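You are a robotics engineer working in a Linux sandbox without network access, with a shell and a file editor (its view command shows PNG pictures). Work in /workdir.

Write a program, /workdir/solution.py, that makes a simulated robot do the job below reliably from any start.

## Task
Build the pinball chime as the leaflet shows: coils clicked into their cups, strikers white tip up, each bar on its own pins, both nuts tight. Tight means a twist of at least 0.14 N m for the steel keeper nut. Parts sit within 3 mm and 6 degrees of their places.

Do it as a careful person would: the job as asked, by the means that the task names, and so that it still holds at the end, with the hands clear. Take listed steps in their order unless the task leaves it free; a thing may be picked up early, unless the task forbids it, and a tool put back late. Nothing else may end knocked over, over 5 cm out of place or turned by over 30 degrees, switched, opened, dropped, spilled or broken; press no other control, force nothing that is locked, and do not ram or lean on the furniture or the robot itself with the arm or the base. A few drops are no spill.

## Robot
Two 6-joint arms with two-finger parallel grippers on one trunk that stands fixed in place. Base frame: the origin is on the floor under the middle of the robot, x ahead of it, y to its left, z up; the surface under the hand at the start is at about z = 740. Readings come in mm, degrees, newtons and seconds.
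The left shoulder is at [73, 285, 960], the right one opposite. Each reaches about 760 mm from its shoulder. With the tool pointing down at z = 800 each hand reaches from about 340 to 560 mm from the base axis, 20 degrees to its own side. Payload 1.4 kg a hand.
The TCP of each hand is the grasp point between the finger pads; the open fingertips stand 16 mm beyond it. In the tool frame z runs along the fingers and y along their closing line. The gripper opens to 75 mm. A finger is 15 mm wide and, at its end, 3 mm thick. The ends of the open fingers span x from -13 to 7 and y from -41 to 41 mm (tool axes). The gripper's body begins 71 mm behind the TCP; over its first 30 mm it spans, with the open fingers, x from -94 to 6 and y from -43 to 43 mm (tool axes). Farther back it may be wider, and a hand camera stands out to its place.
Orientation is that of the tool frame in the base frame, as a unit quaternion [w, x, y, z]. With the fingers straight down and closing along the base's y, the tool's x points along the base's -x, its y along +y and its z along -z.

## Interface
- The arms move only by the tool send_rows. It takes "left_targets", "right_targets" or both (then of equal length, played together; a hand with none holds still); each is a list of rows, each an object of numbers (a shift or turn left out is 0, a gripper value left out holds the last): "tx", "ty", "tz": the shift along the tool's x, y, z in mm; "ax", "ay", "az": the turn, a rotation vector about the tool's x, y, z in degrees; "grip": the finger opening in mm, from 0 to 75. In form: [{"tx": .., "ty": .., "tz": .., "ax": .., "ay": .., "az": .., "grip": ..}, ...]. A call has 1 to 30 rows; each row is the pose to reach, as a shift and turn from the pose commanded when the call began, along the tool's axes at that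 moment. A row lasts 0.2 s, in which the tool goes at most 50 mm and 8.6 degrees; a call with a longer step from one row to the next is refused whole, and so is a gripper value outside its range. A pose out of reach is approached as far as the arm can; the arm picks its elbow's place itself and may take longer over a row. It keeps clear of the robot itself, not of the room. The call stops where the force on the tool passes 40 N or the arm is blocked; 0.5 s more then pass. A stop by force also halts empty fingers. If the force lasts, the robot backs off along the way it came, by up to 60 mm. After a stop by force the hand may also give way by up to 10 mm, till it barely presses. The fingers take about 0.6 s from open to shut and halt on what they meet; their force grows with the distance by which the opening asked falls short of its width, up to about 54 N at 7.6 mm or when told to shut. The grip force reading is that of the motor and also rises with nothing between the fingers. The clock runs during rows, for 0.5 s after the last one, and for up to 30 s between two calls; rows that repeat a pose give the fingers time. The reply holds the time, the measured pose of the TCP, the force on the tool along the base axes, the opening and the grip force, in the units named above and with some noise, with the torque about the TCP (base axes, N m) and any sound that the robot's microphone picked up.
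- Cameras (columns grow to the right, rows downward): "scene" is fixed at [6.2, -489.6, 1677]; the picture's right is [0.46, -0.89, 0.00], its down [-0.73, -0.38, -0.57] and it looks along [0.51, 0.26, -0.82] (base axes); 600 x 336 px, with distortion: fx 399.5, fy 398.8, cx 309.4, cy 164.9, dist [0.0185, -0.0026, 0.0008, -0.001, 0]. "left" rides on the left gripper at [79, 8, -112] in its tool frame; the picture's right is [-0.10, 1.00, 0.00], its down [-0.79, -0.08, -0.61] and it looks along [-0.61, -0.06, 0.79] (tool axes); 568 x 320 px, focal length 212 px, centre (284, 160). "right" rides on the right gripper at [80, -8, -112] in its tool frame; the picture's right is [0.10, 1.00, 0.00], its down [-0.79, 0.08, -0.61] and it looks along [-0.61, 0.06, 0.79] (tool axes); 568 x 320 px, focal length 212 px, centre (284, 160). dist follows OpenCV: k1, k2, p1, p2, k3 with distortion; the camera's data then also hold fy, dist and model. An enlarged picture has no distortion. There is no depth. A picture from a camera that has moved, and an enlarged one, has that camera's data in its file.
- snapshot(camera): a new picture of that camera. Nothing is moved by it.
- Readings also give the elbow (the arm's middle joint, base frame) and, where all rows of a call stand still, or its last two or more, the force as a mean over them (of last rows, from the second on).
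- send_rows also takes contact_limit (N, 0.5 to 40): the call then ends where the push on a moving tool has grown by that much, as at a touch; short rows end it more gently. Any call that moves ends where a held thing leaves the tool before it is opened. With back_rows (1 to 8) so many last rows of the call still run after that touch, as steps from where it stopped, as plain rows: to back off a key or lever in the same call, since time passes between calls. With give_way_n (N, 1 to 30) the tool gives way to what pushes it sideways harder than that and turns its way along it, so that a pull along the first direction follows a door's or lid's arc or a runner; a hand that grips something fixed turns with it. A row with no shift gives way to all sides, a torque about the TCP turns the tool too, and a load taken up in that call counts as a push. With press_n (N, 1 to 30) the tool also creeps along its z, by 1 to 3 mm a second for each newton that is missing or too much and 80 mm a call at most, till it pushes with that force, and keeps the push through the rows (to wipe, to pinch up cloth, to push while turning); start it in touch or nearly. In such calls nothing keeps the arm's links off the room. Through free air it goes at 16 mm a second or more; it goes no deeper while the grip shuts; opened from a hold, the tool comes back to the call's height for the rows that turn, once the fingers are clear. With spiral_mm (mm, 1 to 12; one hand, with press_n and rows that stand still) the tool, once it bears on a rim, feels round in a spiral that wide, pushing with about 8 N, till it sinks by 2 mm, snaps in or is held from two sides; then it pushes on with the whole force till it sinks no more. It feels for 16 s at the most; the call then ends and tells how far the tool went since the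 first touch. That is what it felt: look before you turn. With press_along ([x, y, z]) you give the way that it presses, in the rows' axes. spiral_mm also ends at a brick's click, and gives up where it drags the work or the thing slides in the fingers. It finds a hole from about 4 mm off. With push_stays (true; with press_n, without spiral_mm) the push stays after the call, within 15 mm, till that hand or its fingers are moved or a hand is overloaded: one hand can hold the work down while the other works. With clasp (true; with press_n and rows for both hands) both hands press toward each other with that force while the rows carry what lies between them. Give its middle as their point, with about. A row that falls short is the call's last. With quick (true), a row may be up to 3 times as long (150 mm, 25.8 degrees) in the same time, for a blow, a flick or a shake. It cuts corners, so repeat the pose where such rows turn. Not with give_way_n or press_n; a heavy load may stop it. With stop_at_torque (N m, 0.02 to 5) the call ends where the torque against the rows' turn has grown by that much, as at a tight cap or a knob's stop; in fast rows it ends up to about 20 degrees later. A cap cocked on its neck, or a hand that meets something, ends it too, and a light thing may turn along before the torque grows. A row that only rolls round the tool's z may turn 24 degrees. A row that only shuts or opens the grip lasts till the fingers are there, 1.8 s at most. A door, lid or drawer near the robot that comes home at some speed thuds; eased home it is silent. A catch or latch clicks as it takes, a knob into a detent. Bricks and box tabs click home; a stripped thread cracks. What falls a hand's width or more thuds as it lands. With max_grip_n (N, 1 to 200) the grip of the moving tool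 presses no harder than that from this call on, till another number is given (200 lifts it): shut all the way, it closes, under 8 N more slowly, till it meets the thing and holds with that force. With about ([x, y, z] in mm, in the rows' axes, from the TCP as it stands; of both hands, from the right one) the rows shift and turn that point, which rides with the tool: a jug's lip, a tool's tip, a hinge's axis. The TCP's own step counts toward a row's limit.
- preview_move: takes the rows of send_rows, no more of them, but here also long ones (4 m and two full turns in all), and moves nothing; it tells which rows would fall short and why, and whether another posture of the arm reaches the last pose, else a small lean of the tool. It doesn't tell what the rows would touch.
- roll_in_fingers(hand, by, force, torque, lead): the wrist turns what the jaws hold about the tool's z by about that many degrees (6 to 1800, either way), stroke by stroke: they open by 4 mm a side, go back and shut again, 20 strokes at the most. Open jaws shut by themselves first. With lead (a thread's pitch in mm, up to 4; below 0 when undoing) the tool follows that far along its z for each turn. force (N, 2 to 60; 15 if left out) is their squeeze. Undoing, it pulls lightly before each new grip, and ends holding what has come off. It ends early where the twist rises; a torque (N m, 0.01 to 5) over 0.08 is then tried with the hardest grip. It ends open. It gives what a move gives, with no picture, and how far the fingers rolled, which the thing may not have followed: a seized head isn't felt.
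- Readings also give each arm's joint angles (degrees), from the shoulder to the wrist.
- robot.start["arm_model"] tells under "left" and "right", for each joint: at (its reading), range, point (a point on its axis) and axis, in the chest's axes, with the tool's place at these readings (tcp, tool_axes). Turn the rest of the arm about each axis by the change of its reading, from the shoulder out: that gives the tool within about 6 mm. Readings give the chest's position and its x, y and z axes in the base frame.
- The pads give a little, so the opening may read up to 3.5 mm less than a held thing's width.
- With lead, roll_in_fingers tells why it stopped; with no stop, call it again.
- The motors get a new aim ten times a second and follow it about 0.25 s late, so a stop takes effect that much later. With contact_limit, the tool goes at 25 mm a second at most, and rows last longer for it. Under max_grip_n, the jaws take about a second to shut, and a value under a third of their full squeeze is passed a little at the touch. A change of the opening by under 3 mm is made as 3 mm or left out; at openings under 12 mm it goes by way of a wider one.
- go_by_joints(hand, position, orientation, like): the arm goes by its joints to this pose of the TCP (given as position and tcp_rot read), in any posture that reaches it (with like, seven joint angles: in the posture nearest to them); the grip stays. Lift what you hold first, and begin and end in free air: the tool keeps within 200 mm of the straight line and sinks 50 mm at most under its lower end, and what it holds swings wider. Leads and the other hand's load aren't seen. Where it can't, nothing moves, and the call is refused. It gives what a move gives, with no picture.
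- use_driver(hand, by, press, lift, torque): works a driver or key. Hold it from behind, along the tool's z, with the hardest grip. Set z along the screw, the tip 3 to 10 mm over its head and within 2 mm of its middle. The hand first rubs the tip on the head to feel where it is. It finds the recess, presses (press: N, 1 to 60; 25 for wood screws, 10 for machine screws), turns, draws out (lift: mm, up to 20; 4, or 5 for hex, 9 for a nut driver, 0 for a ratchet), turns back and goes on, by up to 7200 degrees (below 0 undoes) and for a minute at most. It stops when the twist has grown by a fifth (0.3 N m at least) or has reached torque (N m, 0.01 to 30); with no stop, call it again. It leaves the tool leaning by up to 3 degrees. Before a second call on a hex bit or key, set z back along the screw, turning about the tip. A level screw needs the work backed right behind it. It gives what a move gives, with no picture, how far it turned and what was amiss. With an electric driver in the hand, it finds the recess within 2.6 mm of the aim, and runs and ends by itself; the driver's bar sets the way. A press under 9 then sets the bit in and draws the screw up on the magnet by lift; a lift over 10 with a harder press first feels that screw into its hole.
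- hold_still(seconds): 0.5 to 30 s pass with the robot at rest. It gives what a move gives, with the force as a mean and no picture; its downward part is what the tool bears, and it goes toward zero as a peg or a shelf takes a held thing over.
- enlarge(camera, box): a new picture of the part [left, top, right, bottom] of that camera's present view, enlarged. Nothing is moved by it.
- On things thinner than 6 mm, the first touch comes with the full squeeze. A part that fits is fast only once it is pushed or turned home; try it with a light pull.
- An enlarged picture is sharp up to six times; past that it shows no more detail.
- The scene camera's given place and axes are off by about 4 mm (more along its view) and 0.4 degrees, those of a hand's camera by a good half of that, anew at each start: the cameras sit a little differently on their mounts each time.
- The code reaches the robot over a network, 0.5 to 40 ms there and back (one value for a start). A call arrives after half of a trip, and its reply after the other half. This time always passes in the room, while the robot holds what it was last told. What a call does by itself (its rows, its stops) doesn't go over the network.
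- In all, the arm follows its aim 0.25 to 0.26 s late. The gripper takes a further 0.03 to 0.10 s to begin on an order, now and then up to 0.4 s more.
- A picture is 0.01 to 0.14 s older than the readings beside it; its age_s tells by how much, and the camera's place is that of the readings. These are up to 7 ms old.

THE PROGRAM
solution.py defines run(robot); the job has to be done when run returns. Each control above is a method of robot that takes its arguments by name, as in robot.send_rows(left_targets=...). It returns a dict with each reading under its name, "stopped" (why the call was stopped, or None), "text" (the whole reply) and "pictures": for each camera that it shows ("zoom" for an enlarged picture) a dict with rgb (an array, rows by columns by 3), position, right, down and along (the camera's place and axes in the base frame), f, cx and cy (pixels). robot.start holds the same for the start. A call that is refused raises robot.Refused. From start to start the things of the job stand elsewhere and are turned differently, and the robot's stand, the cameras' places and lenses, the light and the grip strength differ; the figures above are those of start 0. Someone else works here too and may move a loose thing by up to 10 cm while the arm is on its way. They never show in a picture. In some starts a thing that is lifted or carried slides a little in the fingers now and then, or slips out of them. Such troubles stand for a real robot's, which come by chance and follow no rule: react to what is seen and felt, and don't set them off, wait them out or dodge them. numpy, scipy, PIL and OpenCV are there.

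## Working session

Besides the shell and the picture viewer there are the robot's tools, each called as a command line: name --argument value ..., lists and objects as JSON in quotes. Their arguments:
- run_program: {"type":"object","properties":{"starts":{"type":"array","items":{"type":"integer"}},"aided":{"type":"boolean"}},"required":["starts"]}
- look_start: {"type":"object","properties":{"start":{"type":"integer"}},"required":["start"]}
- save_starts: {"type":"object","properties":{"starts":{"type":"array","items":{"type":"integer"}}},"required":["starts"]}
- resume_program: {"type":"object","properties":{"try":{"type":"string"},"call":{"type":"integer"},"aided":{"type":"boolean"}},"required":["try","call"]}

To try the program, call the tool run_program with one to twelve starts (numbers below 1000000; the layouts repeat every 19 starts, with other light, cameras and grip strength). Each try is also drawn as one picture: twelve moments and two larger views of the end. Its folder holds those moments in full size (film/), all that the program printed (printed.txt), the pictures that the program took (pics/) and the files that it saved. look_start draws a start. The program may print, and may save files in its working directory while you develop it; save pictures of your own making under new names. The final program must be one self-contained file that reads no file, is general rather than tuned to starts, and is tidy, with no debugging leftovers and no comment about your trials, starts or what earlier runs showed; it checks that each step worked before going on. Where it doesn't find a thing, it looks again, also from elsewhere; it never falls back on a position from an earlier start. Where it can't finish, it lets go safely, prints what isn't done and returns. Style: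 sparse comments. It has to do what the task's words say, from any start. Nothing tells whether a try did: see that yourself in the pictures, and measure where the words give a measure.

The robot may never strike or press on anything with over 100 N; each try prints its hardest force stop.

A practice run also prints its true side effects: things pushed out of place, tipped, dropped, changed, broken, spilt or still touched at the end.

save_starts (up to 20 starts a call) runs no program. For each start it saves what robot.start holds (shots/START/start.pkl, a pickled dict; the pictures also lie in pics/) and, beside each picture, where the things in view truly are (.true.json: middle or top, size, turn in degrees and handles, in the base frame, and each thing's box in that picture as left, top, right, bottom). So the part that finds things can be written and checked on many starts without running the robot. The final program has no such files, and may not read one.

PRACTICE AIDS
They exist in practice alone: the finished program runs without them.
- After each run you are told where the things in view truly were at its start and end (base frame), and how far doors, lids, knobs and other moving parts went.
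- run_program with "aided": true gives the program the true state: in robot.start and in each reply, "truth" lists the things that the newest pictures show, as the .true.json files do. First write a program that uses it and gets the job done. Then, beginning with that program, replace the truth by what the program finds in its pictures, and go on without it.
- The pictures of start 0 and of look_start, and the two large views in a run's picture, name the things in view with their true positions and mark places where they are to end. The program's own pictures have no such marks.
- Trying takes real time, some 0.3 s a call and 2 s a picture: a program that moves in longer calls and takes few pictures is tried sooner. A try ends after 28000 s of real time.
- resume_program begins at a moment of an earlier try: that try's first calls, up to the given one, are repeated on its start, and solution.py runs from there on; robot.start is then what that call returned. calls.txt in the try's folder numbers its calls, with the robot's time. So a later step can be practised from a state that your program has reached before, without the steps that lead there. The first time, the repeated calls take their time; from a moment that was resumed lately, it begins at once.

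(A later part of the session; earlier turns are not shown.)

View /workdir/tmp/v.png

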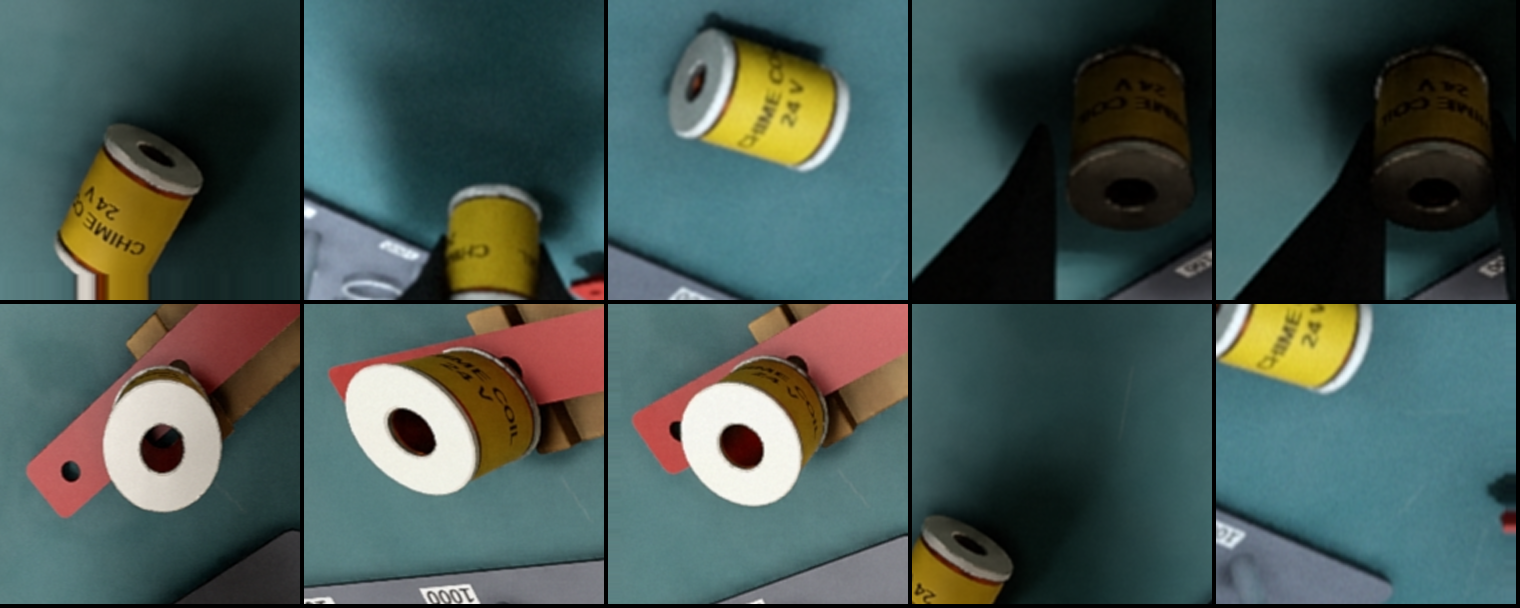

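```bash
cd /workdir && wc -l src/*.py && cat src/a_geo.py src/b_vis.py
```

```text
   98 src/a_geo.py
  318 src/b_vis.py
  135 src/c_parts.py
  305 src/d_arm.py
  103 src/e_things.py
  219 src/f_bench.py
  436 src/g_job.py
 1614 total
"""Builds the pinball chime: coils, strikers, bars, keeper strip, nuts.

Every pick and every placement is servoed with a hand camera: edge models of the parts are
fitted to its pictures, so the held part and its seat are measured in the same view.
"""
from collections import namedtuple
from contextlib import suppress

import cv2
import numpy as np
from scipy.spatial import ConvexHull, cKDTree
from scipy.spatial.transform import Rotation

UP = np.array([0.0, 0.0, 1.0])


# ---------------------------------------------------------------- poses

def rot(v):
    return cv2.Rodrigues(np.radians(np.asarray(v, float)))[0]


def rotvec(R):
    return Rotation.from_matrix(R[:3, :3]).as_rotvec(degrees=True)


def pose(p=(0, 0, 0), R=None):
    T = np.eye(4)
    T[:3, 3] = p
    if R is not None:
        T[:3, :3] = R
    return T


def flat(x, y, z, yaw=0.0):
    return pose((x, y, z), rot((0, 0, yaw)))


def inv(T):
    return pose(-T[:3, :3].T @ T[:3, 3], T[:3, :3].T)


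def apply(T, P):
    return np.asarray(P, float) @ T[:3, :3].T + T[:3, 3]


def nudge(T, d):
    """T shifted and turned along its own axes."""
    return T @ pose(d[:3], rot(d[3:]))


def gap(A, B):
    """The nudge that takes A to B."""
    D = inv(A) @ B
    return np.r_[D[:3, 3], rotvec(D)]


def unit(v):
    v = np.asarray(v, float)
    return v / np.maximum(np.linalg.norm(v, axis=-1, keepdims=True), 1e-9)


def norm(v):
    return float(np.linalg.norm(v))


def wrap(a, period=360.0):
    return (a + period / 2) % period - period / 2


def yaw_of(T):
    return float(np.degrees(np.arctan2(T[1, 0], T[0, 0])))


def lean_of(T):
    return float(np.degrees(np.arccos(np.clip(T[2, 2], -1, 1))))


def bearing(v):
    return float(np.degrees(np.arctan2(v[1], v[0])))


def downward(heading, tilt):
    """Tool axes: the fingers point down, leaning by tilt toward heading, and close level."""
    return rot((0, 0, heading)) @ rot((0, -tilt, 0)) @ np.diag([-1.0, 1.0, -1.0])


def heading_of(T):
    return bearing(T[:3, 1]) - 90


def tilt_of(T):
    return float(np.degrees(np.arctan2(-T[2, 0], -T[2, 2])))


def raised(T, dz):
    return pose((0, 0, dz)) @ T


# ---------------------------------------------------------------- edge models

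# How a surface differs from what lies beside it: brightness, red over green, yellow over blue.
LIGHT, DARK, RED, YELLOW, ANY = (1, 0, 0), (-1, 0, 0), (0, 1, 0), (0, 0, 1), (0, 0, 0)
CHANNELS = np.array([[1 / 3, 1 / 3, 1 / 3], [1, -1, 0], [0.5, 0.5, -1]], np.float32)
FAR, BOTH, NEAR = 1, 0, -1


class Shape:
    """Edge samples and occluding solids of an upright thing, in its own axes."""

    def __init__(self):
        self.marks = np.zeros((0, 14))
        self.walls = np.zeros((0, 9))
        self.rods = np.zeros((0, 5))
        self.boxes = np.zeros((0, 6))

    def mark(self, points, tangent, outward, tone, side=BOTH, weight=1.0):
        n = len(points)
        rows = [np.broadcast_to(np.asarray(v, float), (n, 3)) for v in (points, tangent, outward, tone)]
        self.marks = np.vstack([self.marks, np.c_[np.hstack(rows), np.full(n, side), np.full(n, weight)]])

    def circle(self, x, y, z, r, tone, side=BOTH, hole=False, weight=1.0, n=None):
        n = n or int(np.clip(round(r) * 4, 16, 40))
        a = (np.arange(n) + 0.5) * 2 * np.pi / n
        out = np.c_[np.cos(a), np.sin(a), 0 * a]
        self.mark(out * r + (x, y, z), np.cross(UP, out), -out if hole else out, tone, side, weight)

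    def line(self, a, b, outward, tone, side=BOTH, step=5.0, weight=1.0):
        a, b = np.array(a, float), np.array(b, float)
        n = max(2, round(norm(b - a) / step))
        self.mark(a + ((np.arange(n) + 0.5) / n)[:, None] * (b - a), unit(b - a), outward, tone, side, weight)

    def outline(self, x, y, z, w, l, corner, tone, side=BOTH, step=5.0, weight=1.0):
        c = np.array([x, y, z], float)
        for s in (-1, 1):
            ends = min(step, (w - 2 * corner) / 5), min(step, (l - 2 * corner) / 5)
            self.line(c + (corner - w / 2, s * l / 2, 0), c + (w / 2 - corner, s * l / 2, 0),
                      (0, s, 0), tone, side, ends[0], weight)
            self.line(c + (s * w / 2, corner - l / 2, 0), c + (s * w / 2, l / 2 - corner, 0),
                      (s, 0, 0), tone, side, ends[1], weight)

    def wall(self, x, y, z0, z1, r, tone, n=5, weight=1.0):
        zs = z0 + (np.arange(n) + 0.5) / n * (z1 - z0)
        self.walls = np.vstack([self.walls] + [(x, y, z, r, s, *tone, weight) for z in zs for s in (-1, 1)])

    def rod(self, x, y, z0, z1, r):
        self.rods = np.vstack([self.rods, (x, y, z0, z1, r)])

    def box(self, x, y, z0, z1, w, l):
        self.boxes = np.vstack([self.boxes, (x - w / 2, y - l / 2, z0, x + w / 2, y + l / 2, z1)])

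    def add(self, other, at, weight=1.0):
        """Includes another shape, shifted by at."""
        x, y, z = at
        marks, walls = other.marks.copy(), other.walls.copy()
        marks[:, :3] += at
        walls[:, :3] += at
        marks[:, -1] *= weight
        walls[:, -1] *= weight
        if weight:
            self.marks, self.walls = np.vstack([self.marks, marks]), np.vstack([self.walls, walls])
        self.rods = np.vstack([self.rods, other.rods + (x, y, z, z, 0)])
        self.boxes = np.vstack([self.boxes, other.boxes + (x, y, z, x, y, z)])
        return self

    def cloud(self):
        """Points on the solids' tops and sides."""
        points = []
        for x, y, z0, z1, r in self.rods:
            a = np.linspace(0, 2 * np.pi, int(r) + 4, endpoint=False)
            points += [np.c_[x + k * np.cos(a), y + k * np.sin(a), 0 * a + z]
                       for k, z in [(r, z) for z in np.arange(z1, z0, -6.0)] + [(r / 2, z1)]]
        for x0, y0, _, x1, y1, z in self.boxes:
            grid = np.meshgrid(*(np.linspace(a, b, int((b - a) / 8) + 2) for a, b in ((x0, x1), (y0, y1))), z)
            points.append(np.reshape(grid, (3, -1)).T)
        return np.vstack(points)

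    def corners(self):
        points = np.vstack([self.marks[:, :3], self.walls[:, :3]])
        low, high = points.min(0), points.max(0)
        return np.array([(x, y, z) for x in (low[0], high[0]) for y in (low[1], high[1]) for z in (0, high[2])])

    def edges(self, eye):
        """Points, tangents, outward ways, tones, weights, and which of them face the eye."""
        m, w = self.marks, self.walls
        facing = np.sum(unit(m[:, :3] - eye) * m[:, 6:9], 1)
        shown = (m[:, 12] == BOTH) | (facing * m[:, 12] > 0.03)
        to_eye = eye[:2] - w[:, :2]
        a = np.arctan2(to_eye[:, 1], to_eye[:, 0])
        a = a + w[:, 4] * np.arccos(np.minimum(w[:, 3] / np.maximum(np.hypot(*to_eye.T), 1e-6), 1))
        out = np.c_[np.cos(a), np.sin(a), 0 * a]
        return (np.vstack([m[:, :3], w[:, :3] + out * w[:, 3:4]]),
                np.vstack([m[:, 3:6], np.tile(UP, (len(w), 1))]), np.vstack([m[:, 6:9], out]),
                np.vstack([m[:, 9:12], w[:, 5:8]]), np.r_[m[:, 13], w[:, 8]],
                np.r_[shown, np.hypot(*to_eye.T) > 2 * w[:, 3]])

    def hides(self, P, eye, grow=-0.2):
        """Which points a solid hides from the eye."""
        D = eye - P
        D = np.where(np.abs(D) < 1e-6, 1e-6, D)[:, None]
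        P = P[:, None]
        r = self.rods
        o = P[..., :2] - r[:, :2]
        a, b = np.sum(D[..., :2] ** 2, -1), np.sum(o * D[..., :2], -1)
        root = b * b - a * (np.sum(o * o, -1) - (r[:, 4] + grow) ** 2)
        half = np.sqrt(np.maximum(root, 0))
        t0, t1 = (r[:, 2] - grow - P[..., 2]) / D[..., 2], (r[:, 3] + grow - P[..., 2]) / D[..., 2]
        first = np.maximum(np.maximum((-b - half) / a, np.minimum(t0, t1)), 0)
        last = np.minimum(np.minimum((-b + half) / a, np.maximum(t0, t1)), 1)
        hidden = ((root > 0) & (first < last)).any(1)
        t0, t1 = (self.boxes[:, :3] - grow - P) / D, (self.boxes[:, 3:] + grow - P) / D
        first, last = np.minimum(t0, t1).max(-1), np.maximum(t0, t1).min(-1)
        return hidden | (np.maximum(first, 0) < np.minimum(last, 1)).any(1)


# ---------------------------------------------------------------- pictures

class Picture:
    def __init__(self, data):
        self.rgb = np.asarray(data["rgb"])
        self.f, self.c = float(data["f"]), np.array([data["cx"], data["cy"]], float) - 0.5
        self.size = np.array(self.rgb.shape[1::-1])
        self.tones = cv2.GaussianBlur(self.rgb.astype(np.float32) @ CHANNELS.T, (0, 0), 0.8)
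        U, _, V = np.linalg.svd(np.array([data["right"], data["down"], data["along"]], float).T)
        self.pose = pose(data["position"], U @ V)

    def project(self, X):
        return self.f * X[..., :2] / np.maximum(X[..., 2:], 1e-3) + self.c

    def holds(self, X, margin):
        uv = self.project(X)
        return (X[..., 2] > 10) & (uv >= margin).all(-1) & (uv <= self.size - 1 - margin).all(-1)

    def sample(self, uv):
        uv = uv.astype(np.float32)
        return cv2.remap(self.tones, uv[..., 0], uv[..., 1], cv2.INTER_LINEAR, borderMode=cv2.BORDER_REPLICATE)


class View:
    """Pictures from one camera place, and what is known to stand in the way."""

    def __init__(self, pictures, veil=()):
        self.pictures = sorted(pictures, key=lambda p: p.f)
        self.veil = list(veil)
        self.solids = []

    def veiled(self, X):
        u = X[:, :2] / np.maximum(X[:, 2:], 1e-3)
        hidden = np.zeros(len(X), bool)
        for hull in self.veil:
            e = np.roll(hull, -1, 0) - hull
            d = u[:, None] - hull
            hidden |= (e[:, 0] * d[..., 1] - e[:, 1] * d[..., 0] >= 0).all(1)
        return hidden

    def blocked(self, X):
        hidden = self.veiled(X)
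        for shape, T in self.solids:
            back = inv(T)
            hidden |= shape.hides(apply(back, X), back[:3, 3], 1.0)
        return hidden

    def source(self, X, margin=4):
        """For each point the sharpest picture that shows it, or -1."""
        which = np.full(X.shape[:-1], -1)
        for k, picture in enumerate(self.pictures):
            which[picture.holds(X, margin)] = k
        return which

    def tones(self, X):
        which = self.source(X, 0)
        out = np.zeros(X.shape, np.float32)
        for k, picture in enumerate(self.pictures):
            if (which == k).any():
                out[which == k] = picture.sample(picture.project(X))[which == k]
        return out, which

    def visible(self, shape, T):
        """The edge samples of a shape at T (camera axes) that can be seen."""
        eye = inv(T)[:3, 3]
        P, tangent, out, tone, weight, shown = shape.edges(eye)
        X = apply(T, P)
        u = X[:, :2] / np.maximum(X[:, 2:], 1e-3)
        along, across = ((v @ T[:3, :3].T) for v in (tangent, out))
        along, across = (v[:, :2] - u * v[:, 2:] for v in (along, across))
        normal = unit(along[:, ::-1] * (1, -1))
        normal *= np.where(np.sum(normal * across, 1) < 0, -1, 1)[:, None]
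        shown = shown & (self.source(X) >= 0) & (np.hypot(*along.T) > 0.15)
        k = np.flatnonzero(shown)
        k = k[~(shape.hides(P[k] + 0.4 * out[k], eye) | self.blocked(X[k]))]
        return k, P[k], X[k], normal[k], tone[k], weight[k]

    def find_edges(self, X, normal, tone, reach):
        """Offsets (mm) and strengths of the likeliest steps across each expected edge."""
        offset, strength = np.zeros((len(X), 4)), np.zeros((len(X), 4))
        which, grain = self.source(X), np.ones(len(X))
        for k, picture in enumerate(self.pictures):
            i = np.flatnonzero(which == k)
            if not len(i):
                continue
            grain[i] = X[i, 2] / picture.f
            half = int(np.clip(reach / np.median(grain[i]), 3, 50)) + 2
            s = np.arange(-half, half + 1)
            uv = picture.project(X[i])[:, None] + s[:, None] * normal[i, None]
            side = 1.5 * normal[i, None, ::-1] * (1, -1)
            line = (picture.sample(uv) + picture.sample(uv + side) + picture.sample(uv - side)) / 3
            step = (line[:, :-2] - line[:, 2:]) / (line[:, 1:-1, :1] + 25)
            r = np.where(tone[i].any(1)[:, None], np.sum(step * tone[i, None], -1),
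                         np.sqrt(np.sum(step ** 2 * (1, 0.5, 0.3), -1)))
            a, b, c = r[:, :-2], r[:, 1:-1], r[:, 2:]
            peak = np.where((b > a) & (b >= c) & (b > 0), b, 0)
            peak = peak * (peak > 0.3 * cv2.dilate(peak, np.ones((1, 9), np.uint8)))
            place = s[2:-2] + 0.5 * (a - c) / np.minimum(a - 2 * b + c, -1e-6)
            best = np.argsort(-peak * np.exp(-(s[2:-2] / half) ** 2), 1)[:, :4]
            peak = np.take_along_axis(peak, best, 1)
            offset[i] = np.where(peak > 0, np.take_along_axis(place, best, 1), 0) * grain[i, None]
            strength[i] = peak ** 3 / (peak ** 3 + 0.055 ** 3)
        return offset, strength, grain


class Fit:
    """A shape's pose in camera axes, refined on the edges of a view.

    sigma is the trust in the start pose along the shape's axes (mm, degrees), about pivot.
    score is the share of the visible edges that was found; whole, the share of all edges of the worse half.
    """

    def __init__(self, view, shape, T, sigma, reach, pivot=(0, 0, 0)):
        self.T, self.score, self.whole, self.count, self.info = T, 0.0, 0.0, 0, np.zeros((6, 6))
        shift = pose(pivot)
        start, prior = T @ shift, np.diag(1 / np.asarray(sigma, float) ** 2)
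        T, width = start, reach / 2
        for _ in range(14):
            _, P, X, normal, tone, weight = view.visible(shape, T @ inv(shift))
            if len(P) < 6:
                return
            offset, strength, grain = view.find_edges(X, normal, tone, 2.5 * width)
            sharp = 0.1 + 0.7 * grain
            way = np.c_[normal, -np.sum(normal * X[:, :2], 1) / X[:, 2]] @ T[:3, :3]
            J = np.c_[way, np.radians(np.cross(P - pivot, way))]
            away, d = gap(start, T), np.zeros(6)
            spread = np.maximum(width, sharp)[:, None]
            for _ in range(4):
                like = strength * np.exp(-0.5 * ((offset - (J @ d)[:, None]) / spread) ** 2)
                total = like.sum(1)
                aim = (like * offset).sum(1) / np.maximum(total, 1e-9)
                w = weight * total / (total + 0.25) / np.maximum(0.4 * width, sharp) ** 2 / 4
                info = J.T @ (J * w[:, None])
                d = np.linalg.solve(info + prior, J.T @ (w * aim) - prior @ away)
            T = nudge(T, d)
            if width < 0.2 and np.abs(J @ d).mean() < 0.02:
                break
            width *= 0.6
        near = weight * (strength * np.exp(-0.5 * ((offset - (J @ d)[:, None]) / (1.3 * sharp[:, None])) ** 2)).max(1)
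        self.T, self.info, self.count = T @ inv(shift), info, len(P)
        self.score = float(near.sum() / weight.sum())
        every, *_, weights, shown = shape.edges(inv(self.T)[:3, 3])
        axis = int(np.argmax(np.ptp(every[:, :2], axis=0)))
        self.whole = min(near @ (k * P[:, axis] > 0) / max(weights @ (shown & (k * every[:, axis] > 0)), 1) for k in (-1, 1))


def seek(view, camera, shape, centre, reach, yaws, cell=2.0, count=4):
    """Likely poses of an upright shape within reach of centre, by edge matching on level planes."""
    eye = camera[:3, 3] - centre
    marks = shape.marks[shape.marks[:, 13] > 0]
    pad = int(np.hypot(marks[:, 0], marks[:, 1]).max() / cell) + 2
    n = int(reach / cell)
    grid = np.arange(-n - pad, n + pad + 1) * cell
    gx, gy = np.meshgrid(grid + centre[0], grid + centre[1])
    slopes, maps = {}, {}

    def response(z, tone, sector):
        if z not in slopes:
            X = apply(inv(camera), np.dstack([gx, gy, np.full(gx.shape, centre[2] + z)]))
            tones, which = view.tones(X)
            seen = np.where(view.veiled(X.reshape(-1, 3)).reshape(gx.shape), 0, which + 1).astype(np.uint8)
            box = np.ones((3, 3), np.uint8)
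            whole = (seen > 0) & (cv2.dilate(seen, box) == cv2.erode(seen, box))
            scale = whole[..., None] / (cv2.blur(tones[..., 0], (3, 3))[..., None] + 25) / 4
            slopes[z] = [(cv2.Sobel(tones, -1, *d) * scale).astype(np.float32) for d in ((1, 0), (0, 1))], seen > 0
        if (z, tone, sector) not in maps:
            (sx, sy), seen = slopes[z]
            c, s = np.float32(np.cos(sector * np.pi / 8)), np.float32(np.sin(sector * np.pi / 8))
            across, along = -(c * sx + s * sy), c * sy - s * sx
            if any(tone):
                r = across @ np.float32(tone) - 1.2 * np.abs(along @ np.float32(tone))
            else:
                w = np.float32((1, 0.5, 0.3))
                r = np.sqrt(across ** 2 @ w) - 1.2 * np.sqrt(along ** 2 @ w)
            r = cv2.dilate(np.clip(r * 120, 0, 12).astype(np.uint8), np.ones((3, 3), np.uint8))
            maps[z, tone, sector] = np.where(seen, r, 4).astype(np.uint16)
        return maps[z, tone, sector]

    best, turn = np.zeros((2 * n + 1,) * 2), np.zeros((2 * n + 1,) * 2)
    for yaw in yaws:
        R = rot((0, 0, yaw))
        local = R.T @ eye
        facing = np.sum(unit(marks[:, :3] - local) * marks[:, 6:9], 1)
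        m = marks[((marks[:, 12] == BOTH) | (facing * marks[:, 12] > 0))
                  & ~shape.hides(marks[:, :3] + 0.4 * marks[:, 6:9], local)]
        share = np.cumsum(m[:, 13])
        m = m[np.searchsorted(share, np.linspace(0, share[-1], 140, endpoint=False))]
        total = np.zeros(best.shape, np.uint16)
        for p, out, tone in zip(m[:, :3] @ R.T, m[:, 6:9] @ R.T, m[:, 9:12]):
            i, j = np.round(p[:2] / cell).astype(int) + pad
            r = response(round(p[2] / cell) * cell, tuple(tone), round(bearing(out) / 22.5) % 16)
            total += r[j:j + 2 * n + 1, i:i + 2 * n + 1]
        total = cv2.blur(total.astype(np.float32), (3, 3))
        turn, best = np.where(total > best, yaw, turn), np.maximum(total, best)
    found = []
    for _ in range(count):
        j, i = np.unravel_index(best.argmax(), best.shape)
        found.append(flat(centre[0] + (i - n) * cell, centre[1] + (j - n) * cell, centre[2], turn[j, i]))
        cv2.circle(best, (int(i), int(j)), int(3 + 4 / cell), 0, -1)
    return found
```

```bash
cd /workdir && cat src/c_parts.py src/d_arm.py
```

```text
# ---------------------------------------------------------------- the parts (mm; origins at their feet)

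TABLE = 740.0
PLATE, RING, GROMMET, PIN_TOP, SHOULDER, STUD_TOP = 6.0, 12.6, 66.2, 80.0, 72.7, 87.5
BLOCK_TOP, RAILS = 21.0, 14.0
BACK_ROW, STUD_X, NUT_SEAT = 40.0, 100.0, SHOULDER + 5
TIGHT = 0.14  # N m
# Per note: its place across the frame, the length of its bar and the span of the bar's holes.
NOTES = {"long": (-56.0, 170.0, 94.0), "medium": (0.0, 150.0, 83.0), "short": (56.0, 130.0, 72.0)}


def frame_shape():
    s = Shape()
    s.box(0, 0, 0, PLATE, 230, 140)
    s.outline(0, 0, PLATE, 230, 140, 7, RED, FAR, 4)
    s.outline(0, 0, PLATE, 230, 140, 7, ANY, NEAR, 4)
    for x, _, span in NOTES.values():
        s.circle(x, BACK_ROW - span / 2, RING, 19.48, LIGHT)
        s.circle(x, BACK_ROW - span / 2, RING, 16.26, LIGHT, hole=True)
        s.rod(x, BACK_ROW - span / 2, PLATE, RING - 0.5, 16)
        s.outline(x + 18.05, -61.94, PLATE, 20.34, 8.28, 0.5, LIGHT)
        for y in (BACK_ROW - span, BACK_ROW):
            s.rod(x, y, PLATE, GROMMET - 2.8, 4.5)
            s.wall(x, y, 22, GROMMET - 3, 4.5, ANY, weight=0.5)
            s.rod(x, y, GROMMET - 2.84, GROMMET, 6.78)
            s.circle(x, y, GROMMET, 6.78, RED, FAR)
            s.circle(x, y, GROMMET - 2.84, 6.78, RED, NEAR)
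            s.rod(x, y, GROMMET, PIN_TOP - 0.7, 2.5)
            s.wall(x, y, GROMMET, PIN_TOP - 1.5, 2.54, ANY, 6)
            s.circle(x, y, PIN_TOP - 0.94, 2.51, ANY, FAR)
    for x in (-STUD_X, STUD_X):
        s.rod(x, BACK_ROW, PLATE, SHOULDER, 6)
        s.wall(x, BACK_ROW, 22, SHOULDER, 6.0, ANY, 8)
        s.circle(x, BACK_ROW, SHOULDER, 6.0, ANY)
        s.rod(x, BACK_ROW, SHOULDER, STUD_TOP - 0.7, 2.4)
        s.wall(x, BACK_ROW, SHOULDER, STUD_TOP - 1.5, 2.42, ANY, 8)
        s.circle(x, BACK_ROW, STUD_TOP - 0.93, 2.5, ANY, FAR)
    return s


def block_shape():
    s = Shape()
    s.box(0, 0, 0, BLOCK_TOP, 190, 200)
    s.outline(0, 0, BLOCK_TOP, 190, 200, 6, YELLOW, FAR, 4)
    s.outline(0, 0, BLOCK_TOP, 190, 200, 6, ANY, NEAR, 4)
    s.outline(0, 0, 1, 190, 200, 6, YELLOW, NEAR, 6)
    return s


def coil_shape():
    s = Shape()
    s.rod(0, 0, 0, 37, 15.45)
    s.rod(0, 0, 37, 39.8, 15.9)
    s.circle(0, 0, 39.7, 15.98, ANY, FAR)
    s.circle(0, 0, 39.7, 5.7, LIGHT, hole=True)
    s.circle(0, 0, 37.0, 15.98, LIGHT, NEAR)
    s.wall(0, 0, 6, 34, 15.53, YELLOW, 12)
    s.circle(0, 0, 35.0, 15.53, (0, 1, -0.5), NEAR)
    s.circle(0, 0, 5.0, 15.53, (0, -1, 0.5), NEAR)
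    return s


def striker_shape():
    s = Shape()
    s.rod(0, 0, 0, 53, 5.4)
    s.wall(0, 0, 2, 47, 5.48, ANY, 24)
    s.wall(0, 0, 48.2, 52.3, 5.46, ANY, 5)
    s.circle(0, 0, 47.7, 5.46, ANY, NEAR)
    s.circle(0, 0, 55.8, 3.08, ANY)
    s.circle(0, 0, 0.7, 5.48, ANY, NEAR)
    return s


def nut_shape():
    s = Shape()
    s.rod(0, 0, 0, 4.1, 6.4)
    s.rod(0, 0, 4.4, 13.7, 9.2)
    s.circle(0, 0, 14, 9.17, ANY)
    s.circle(0, 0, 14, 2.7, ANY, hole=True, weight=1.5)
    s.wall(0, 0, 5, 12.5, 9.97, ANY, 6, 0.5)
    s.circle(0, 0, 4.2, 9.57, ANY, NEAR, weight=0.5)
    s.wall(0, 0, 0.6, 3.6, 6.5, ANY, 4)
    s.circle(0, 0, 0, 6.5, ANY, NEAR)
    return s


def bar_shape(length, span):
    s = Shape()
    s.box(0, 0, 0, 4, 31.6, length - 2)
    s.outline(0, 0, 4, 32, length, 4, ANY, step=4)
    s.outline(0, 0, 0, 32, length, 4, ANY, NEAR, step=6, weight=0.5)
    s.marks[np.abs(s.marks[:, 7]) > 0.9, 13] *= 3
    for y in (-span / 2, span / 2):
        s.circle(0, y, 4, 2.98, LIGHT, hole=True, n=24)
    return s


def strip_shape():
    s = Shape()
    s.box(0, 0, 0, 5, 222, 19.6)
    s.outline(0, 0, 5, 224, 20, 4, RED, FAR, 4)
    s.outline(0, 0, 0, 224, 20, 4, RED, NEAR, 4)
    for x, r in ((-STUD_X, 2.95), (-56, 3.46), (0, 3.46), (56, 3.46), (STUD_X, 2.95)):
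        s.circle(x, 0, 5, r, RED, hole=True, n=20)
    return s


def finger_shape(width):
    """The fingers' outlines as a hand camera sees them, in tool axes."""
    s = Shape()
    for k in (-1, 1):
        for a, b, out, step in (((7.7, 2.25, 8.5), (7.7, 5.55, -9.5), (0, k, 0), 1.5),
                                ((7.9, 7.07, -16.5), (7.9, 20.9, -49.5), (0, k, 0), 3),
                                ((7.7, 1.0, 11.5), (7.7, 1.6, 11.5), UP, 0.05),
                                ((-17.4, 0, 0.5), (-26.5, 0, -14.5), (0, -k, 0), 2),
                                ((-26.5, 0, -14.5), (-39.5, 0, -34.5), (0, -k, 0), 3)):
            a, b = ((x, k * (width / 2 + u), z) for x, u, z in (a, b))
            s.line(a, b, out, DARK, step=step)
    return s


def hand_pieces(width):
    """Convex pieces of the fingers, then of the gripper's body and camera, in tool axes."""
    tip = [(8, 0, 12.5), (8, 2.5, 12.5), (5, 0, 16), (-7, 0, 16), (-7, 3, 16), (5, 3, 16)]
    knee = [(8, 0, -12), (8, 6.5, -12), (-26, 0, -12), (-26, 6.5, -12)]
    flare = [(8, 0, -45), (8, 20, -45), (-50, 0, -45), (-50, 20, -45)]
    root = [(8, 0, -71), (8, 26, -71), (8, 25, -56), (-94, 0, -71), (-94, 26, -71), (-94, 26, -60), (-94, 0, -60)]
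    pieces = [np.array([(x, k * (width / 2 + u), z) for x, u, z in a + b], float)
              for k in (-1, 1) for a, b in ((tip, knee), (knee, flare), (flare, root))]
    for xs, ys, zs in (((-94, 6), (-43, 43), (-101, -63)), ((-90, -2), (-50, 50), (-200, -80)),
                       ((62, 100), (-24, 24), (-136, -98))):
        pieces.append(np.array([(x, y, z) for x in xs for y in ys for z in zs], float))
    return pieces


# ---------------------------------------------------------------- the arms

class Failed(Exception):
    pass


class Hopeless(Failed):
    """Trying again would not help."""


class Lost(Failed):
    """A thing is not where it was thought to be."""

    def __init__(self, thing):
        super().__init__(f"the {thing.name} was lost from sight")
        self.thing = thing


class Chain:
    """Kinematics of one arm."""
    JOINTS = [0, 1, 3, 4, 5, 6]

    def __init__(self, model, chest):
        self.zero, self.range, points, axes = (np.array(model[k], float)[self.JOINTS]
                                               for k in ("at", "range", "point", "axis"))
        self.points, self.axes = points + chest, unit(axes)
        U, _, V = np.linalg.svd(np.array(model["tool_axes"], float).T)
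        self.tool = pose(np.array(model["tcp"]) + chest, U @ V)
        self.base = self.points[0]

    def forward(self, q):
        """The tool's pose and its Jacobian (base axes, per degree)."""
        R, t, axes, points = np.eye(3), np.zeros(3), np.zeros((6, 3)), np.zeros((6, 3))
        for i in range(6):
            axes[i], points[i] = R @ self.axes[i], R @ self.points[i] + t
            R = R @ rot(self.axes[i] * (q[i] - self.zero[i]))
            t = points[i] - R @ self.points[i]
        T = pose(t, R) @ self.tool
        return T, np.vstack([np.radians(np.cross(axes, T[:3, 3] - points)).T, axes.T])

    def inverse(self, T):
        """Joint angles for a tool pose, or None; they are not held to the joints' ranges."""
        way = bearing(T[:3, 3] - self.base)
        q = np.array([way * self.axes[0, 2], 40, 70, 50, 90, 0])
        start, J = self.forward(q)
        q[5] = wrap(heading_of(T) - heading_of(start)) * np.sign(J[5, 5])
        scale = np.array([1, 1, 1, 4, 4, 4.0])
        stretched = 0
        for _ in range(30):
            now, J = self.forward(q)
            e = np.r_[T[:3, 3] - now[:3, 3], np.degrees(cv2.Rodrigues(T[:3, :3] @ now[:3, :3].T)[0][:, 0])] * scale
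            if np.abs(e).max() < 0.05:
                return q
            J = J * scale[:, None]
            d = np.linalg.solve(J.T @ J + 0.01 * np.eye(6), J.T @ e)
            q = q + d * min(1, 25 / np.abs(d).max())
            q[2], stretched = max(q[2], 18), stretched + (q[2] < 18)
            if stretched > 3:
                break
        return None

    def room(self, q):
        """Degrees left to the nearest joint limit, or to a nearly straight elbow."""
        if q is None:
            return -99.0
        return float(min((q - self.range[:, 0]).min(), (self.range[:, 1] - q).min(), q[2] - 24))


class Arm:
    """One arm. Poses are true ones: the readings corrected by joint errors learnt from the camera."""
    STIFFNESS = np.array([80, 80, 80, 10.5, 10.5, 10.5])  # N m a radian

    def __init__(self, robot, side, state):
        self.robot, self.side, self.state = robot, side, state
        self.chain = Chain(robot.start["arm_model"][side], np.array(robot.start["chest position"], float))
        self.lens = Picture(robot.start["pictures"][side])
        self.mount = inv(self.read) @ self.lens.pose
        self.errors = np.zeros(6)
        self.doubt = np.diag([1.0, 1.5, 1.5, 2.0, 2.0, 2.5, 6.0, 6.0, 1.0]) ** 2
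        self.anchor, self.anchor_place, self.heard = None, None, ""
        self.load, self.held = None, None
        self.aim, self.lag = self.read, np.eye(4)

    def reading(self, name):
        return self.state[f"{self.side}_{name}"]

    @property
    def read(self):
        w, x, y, z = self.reading("tcp_rot")
        return pose(self.reading("position"), Rotation.from_quat([x, y, z, w]).as_matrix())

    @property
    def joints(self):
        return np.array(self.reading("joint angles"), float)[Chain.JOINTS]

    @property
    def width(self):
        return float(self.reading("grip_width"))

    @property
    def wrench(self):
        return np.r_[self.reading("wrist_force"), self.reading("torque")]

    @property
    def tool(self):
        q = self.joints
        return self.chain.forward(q + self.errors)[0] @ inv(self.chain.forward(q)[0]) @ self.read

    @property
    def camera(self):
        return self.tool @ self.mount

    def room(self, T):
        q = self.chain.inverse(T)
        return -99.0 if q is None else min(self.chain.room(q - self.errors), q[2] - 22)

    def as_read(self, T):
        """What the readings will be with the tool at T."""
        q = self.chain.inverse(T)
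        q = self.joints if q is None else q - self.errors
        return self.chain.forward(q)[0] @ inv(self.chain.forward(q + self.errors)[0]) @ T

    def take(self, reply):
        self.state.update({k: v for k, v in reply.items() if k != "pictures"})
        self.heard += " ".join(line for line in reply["text"].splitlines() if line.startswith("heard"))
        if reply["stopped"] or "out of reach" in reply["text"]:
            self.aim = self.read
        if self.load and self.width < self.load.width / 2:
            raise Lost(self.load)
        return not reply["stopped"] and "out of reach" not in reply["text"]

    def send(self, steps, grip=None, **options):
        rows = [dict(zip(("tx", "ty", "tz", "ax", "ay", "az"), map(float, d))) for d in steps]
        if grip is not None:
            for row in rows:
                row["grip"] = float(np.clip(grip, 0, 75))
        reply = self.robot.send_rows(**{self.side + "_targets": rows}, **options)
        self.aim = nudge(self.aim, steps[-1])
        return self.take(reply)

    def line(self, start, goal, step, turn=7.0):
        """A straight way for the TCP, on which the hand turns as it would if each joint turned evenly."""
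        a, b, d = self.chain.inverse(start), self.chain.inverse(goal), gap(start, goal)

        def at(s):
            T = nudge(start, s * d)
            if a is not None and b is not None and s < 0.999:
                T[:3, :3] = self.chain.forward(a + s * (b - a))[0][:3, :3]
            return T

        swing = sum(norm(gap(at(s), at(s + 0.25))[3:]) for s in (0, 0.25, 0.5, 0.75))
        n = int(np.ceil(max(norm(d[:3]) / step, swing / turn, 1e-3) * 1.1))
        speeds = [1] * n if step < 8 or n < 2 else [0.4, 0.8] + [1] * (n - 2) + [0.75, 0.45, 0.15]
        return [at(s) for s in np.cumsum(speeds) / sum(speeds)]

    def steer(self, path, grip=None, **options):
        """Leads the aim on through poses (as read); says whether it got to the end."""
        rows = []
        for A, B in zip([self.aim] + path, path):
            d = gap(A, B)
            n = int(max(norm(d[:3]) / 45, norm(d[3:]) / 8.3)) + 1
            rows += [nudge(A, d * (k + 1) / n) for k in range(n)]
        while rows:
            steps = np.array([gap(self.aim, T) for T in rows[:30]])
            far = np.linalg.norm(np.diff(steps[:, 3:], axis=0), axis=1) > 8.5
            n = 1 + int(np.argmax(np.r_[far, True]))
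            if not self.send(steps[:n], grip, **options):
                return False
            rows = rows[n:]
        return True

    def move(self, goal, step=35.0, grip=None, **options):
        return self.steer(self.line(self.aim, self.as_read(goal) @ self.lag, step), grip, **options)

    def lift(self, by, step=4.0):
        return self.steer(self.line(self.aim, raised(self.aim, by), step))

    def ramp(self, low, high, wrist, grip, step):
        """Comes down with each joint turning its usual way, so that friction always leaves the same lag."""
        way = np.where(low >= high, 1, -1)
        way[[0, 4, 5]] = 1
        slack = way * np.array([0.4, 0.35, 0.35, wrist, wrist, wrist])
        path = [self.chain.forward(low + (high - low) * s - slack * max(0, 1.5 * s - 0.5))[0]
                for s in np.linspace(1, 0, 7)]
        done = self.steer(self.line(self.aim, path[0], step) + path + path[-1:], grip)
        self.lag = inv(self.read) @ self.aim
        return done

    def approach(self, goal, grip=None, step=16.0):
        low, high = (self.chain.inverse(raised(self.as_read(goal) @ self.lag, dz)) for dz in (0, 12))
        return self.move(goal, 8, grip) if low is None or high is None else self.ramp(low, high, 1.2, grip, step)

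    def trim(self, point, shift, grip=None):
        """Shifts a point of the hand with the wrist joints at rest, which is more exact."""
        q = self.chain.inverse(self.aim)
        if q is None:
            return self.steer([pose(shift) @ self.aim], grip)
        local = apply(inv(self.tool), point)
        place = lambda joints: apply(self.chain.forward(joints + self.errors)[0], local)
        J = np.array([place(q + 0.1 * e) - place(q) for e in np.eye(6)[:3]]).T / 0.1
        low, high = (q + np.r_[np.linalg.solve(J.T @ J + 0.05 * np.eye(3), J.T @ d), 0, 0, 0] for d in (shift, shift + 10 * UP))
        return self.ramp(low, high, 0, grip, 16)

    def pushing(self, point, forces, slant=0.0):
        """Aims at which a blocked point of the hand pushes down with these forces.

        The joints are so soft that an aim straight below the hand would push it far outward.
        """
        q, way = self.joints, slant * unit((point - self.chain.base) * (1, 1, 0)) - UP
        T, J = self.chain.forward(q)
        torques = np.r_[np.degrees(way), np.cross(point - self.tool[:3, 3], way)] @ J / 1000
        return [self.chain.forward(q + force * np.degrees(torques / self.STIFFNESS))[0] @ inv(T) @ self.aim
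                for force in forces]

    def jaws(self, width, force=None):
        options = {} if force is None else {"max_grip_n": force}
        return self.send([np.zeros(6)] * (2 if width > self.width else 4), width, **options)

    def settle(self):
        """Waits till the arm has stopped swaying."""
        for _ in range(4):
            before = self.read[:3, 3]
            self.take(self.robot.hold_still(seconds=0.5))
            if norm(self.read[:3, 3] - before) < 0.5:
                break

    def picture(self, box=None):
        if box is None:
            return Picture(self.robot.snapshot(camera=self.side)["pictures"][self.side])
        return Picture(self.robot.enlarge(camera=self.side, box=[int(v + 0.5) for v in box])["pictures"]["zoom"])

    def look(self, *details, wide=False):
        """A view with one enlarged picture for each set of points (base frame)."""
        self.settle()
        pictures, size = [], self.lens.size.astype(float)
        for points in details:
            X = apply(inv(self.camera), points)
            uv = np.clip(self.lens.project(X[X[:, 2] > 10]), 0, size)
            if not len(uv):
                continue
            span = size * np.clip((np.ptp(uv, axis=0) + 12).dot(np.diag(1 / size)).max(), 1 / 5.5, 1)
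            if span[0] > 0.85 * size[0]:
                wide = True
                continue
            corner = np.clip((uv.min(0) + uv.max(0) - span) / 2, 0, size - span)
            pictures.append(self.picture((*corner, *(corner + span))))
        if wide or not pictures:
            pictures.append(self.picture())
        return View(pictures, self.veil())

    def look_round(self):
        wide, (w, h) = self.look().pictures, self.lens.size
        zooms = [self.picture((x * w, y * h, (x + 0.38) * w, (y + 0.38) * h)) for x in (0, 0.31, 0.62) for y in (0, 0.35)]
        return View(wide + zooms, self.veil())

    def veil(self):
        """Outlines of the hand in its own camera's picture."""
        veil = []
        for piece in hand_pieces(self.width)[:-1]:
            X = apply(inv(self.mount), piece)
            u = X[:, :2] / np.maximum(X[:, 2:], 5)
            u = (u[:, None] + 0.007 * np.array([(1, 1), (1, -1), (-1, 1), (-1, -1)])).reshape(-1, 2)
            veil.append(u[ConvexHull(u).vertices])
        return veil

    def find_mount(self):
        """Measures where the camera sits, from its picture of the open fingers."""
        shape = finger_shape(self.width)
        tips = [apply(self.tool, shape.marks[shape.marks[:, 1] * k > 0, :3]) for k in (-1, 1)]
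        view = View(self.look(*tips, wide=True).pictures)
        fit = Fit(View(view.pictures[:1]), shape, inv(self.mount), (3, 3, 3, 0.01, 0.01, 0.01), 6)
        fit = Fit(view, shape, fit.T, (2, 2, 2, 0.01, 0.01, 0.01), 1.5)
        good = fit.score > 0.6 and norm(gap(inv(self.mount), fit.T)[:3]) < 12
        if good:
            self.mount = inv(fit.T)
        return good

    def learn(self, thing, fit):
        """Kalman step on the joint errors, from a sighting of a thing that stands level."""
        if self.anchor is not thing:
            self.anchor, self.anchor_place = thing, np.r_[thing.T[:2, 3], yaw_of(thing.T)]
            self.doubt[6:], self.doubt[:, 6:] = 0, 0
            self.doubt[6:, 6:] = np.diag([8.0, 8.0, 1.5]) ** 2
        self.doubt += np.diag([0.05] * 6 + [0.2, 0.2, 0.05]) ** 2
        q, read = self.joints, self.read

        def mismatch(x):
            tool = self.chain.forward(q + x[:6])[0] @ inv(self.chain.forward(q)[0]) @ read
            return gap(tool @ self.mount @ fit.T, flat(x[6], x[7], thing.level, x[8]))

        x = np.r_[self.errors, self.anchor_place]
        r = mismatch(x)
        H = np.array([mismatch(x + 0.1 * e) - r for e in np.eye(9)]).T / 0.1
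        noise = np.linalg.inv(fit.info + 1e-4 * np.eye(6)) + np.diag([1, 1, 1, 0.25, 0.25, 0.25]) ** 2
        if r @ np.linalg.solve(H @ self.doubt @ H.T + noise, r) > 25:
            self.doubt[6:, 6:] += np.diag([200.0, 200.0, 40.0]) ** 2
        S = H @ self.doubt @ H.T + noise
        if r @ np.linalg.solve(S, r) > 60:
            return
        K = self.doubt @ H.T @ np.linalg.inv(S)
        x -= K @ r
        self.doubt -= K @ H @ self.doubt
        self.errors, self.anchor_place = x[:6], x[6:]
```

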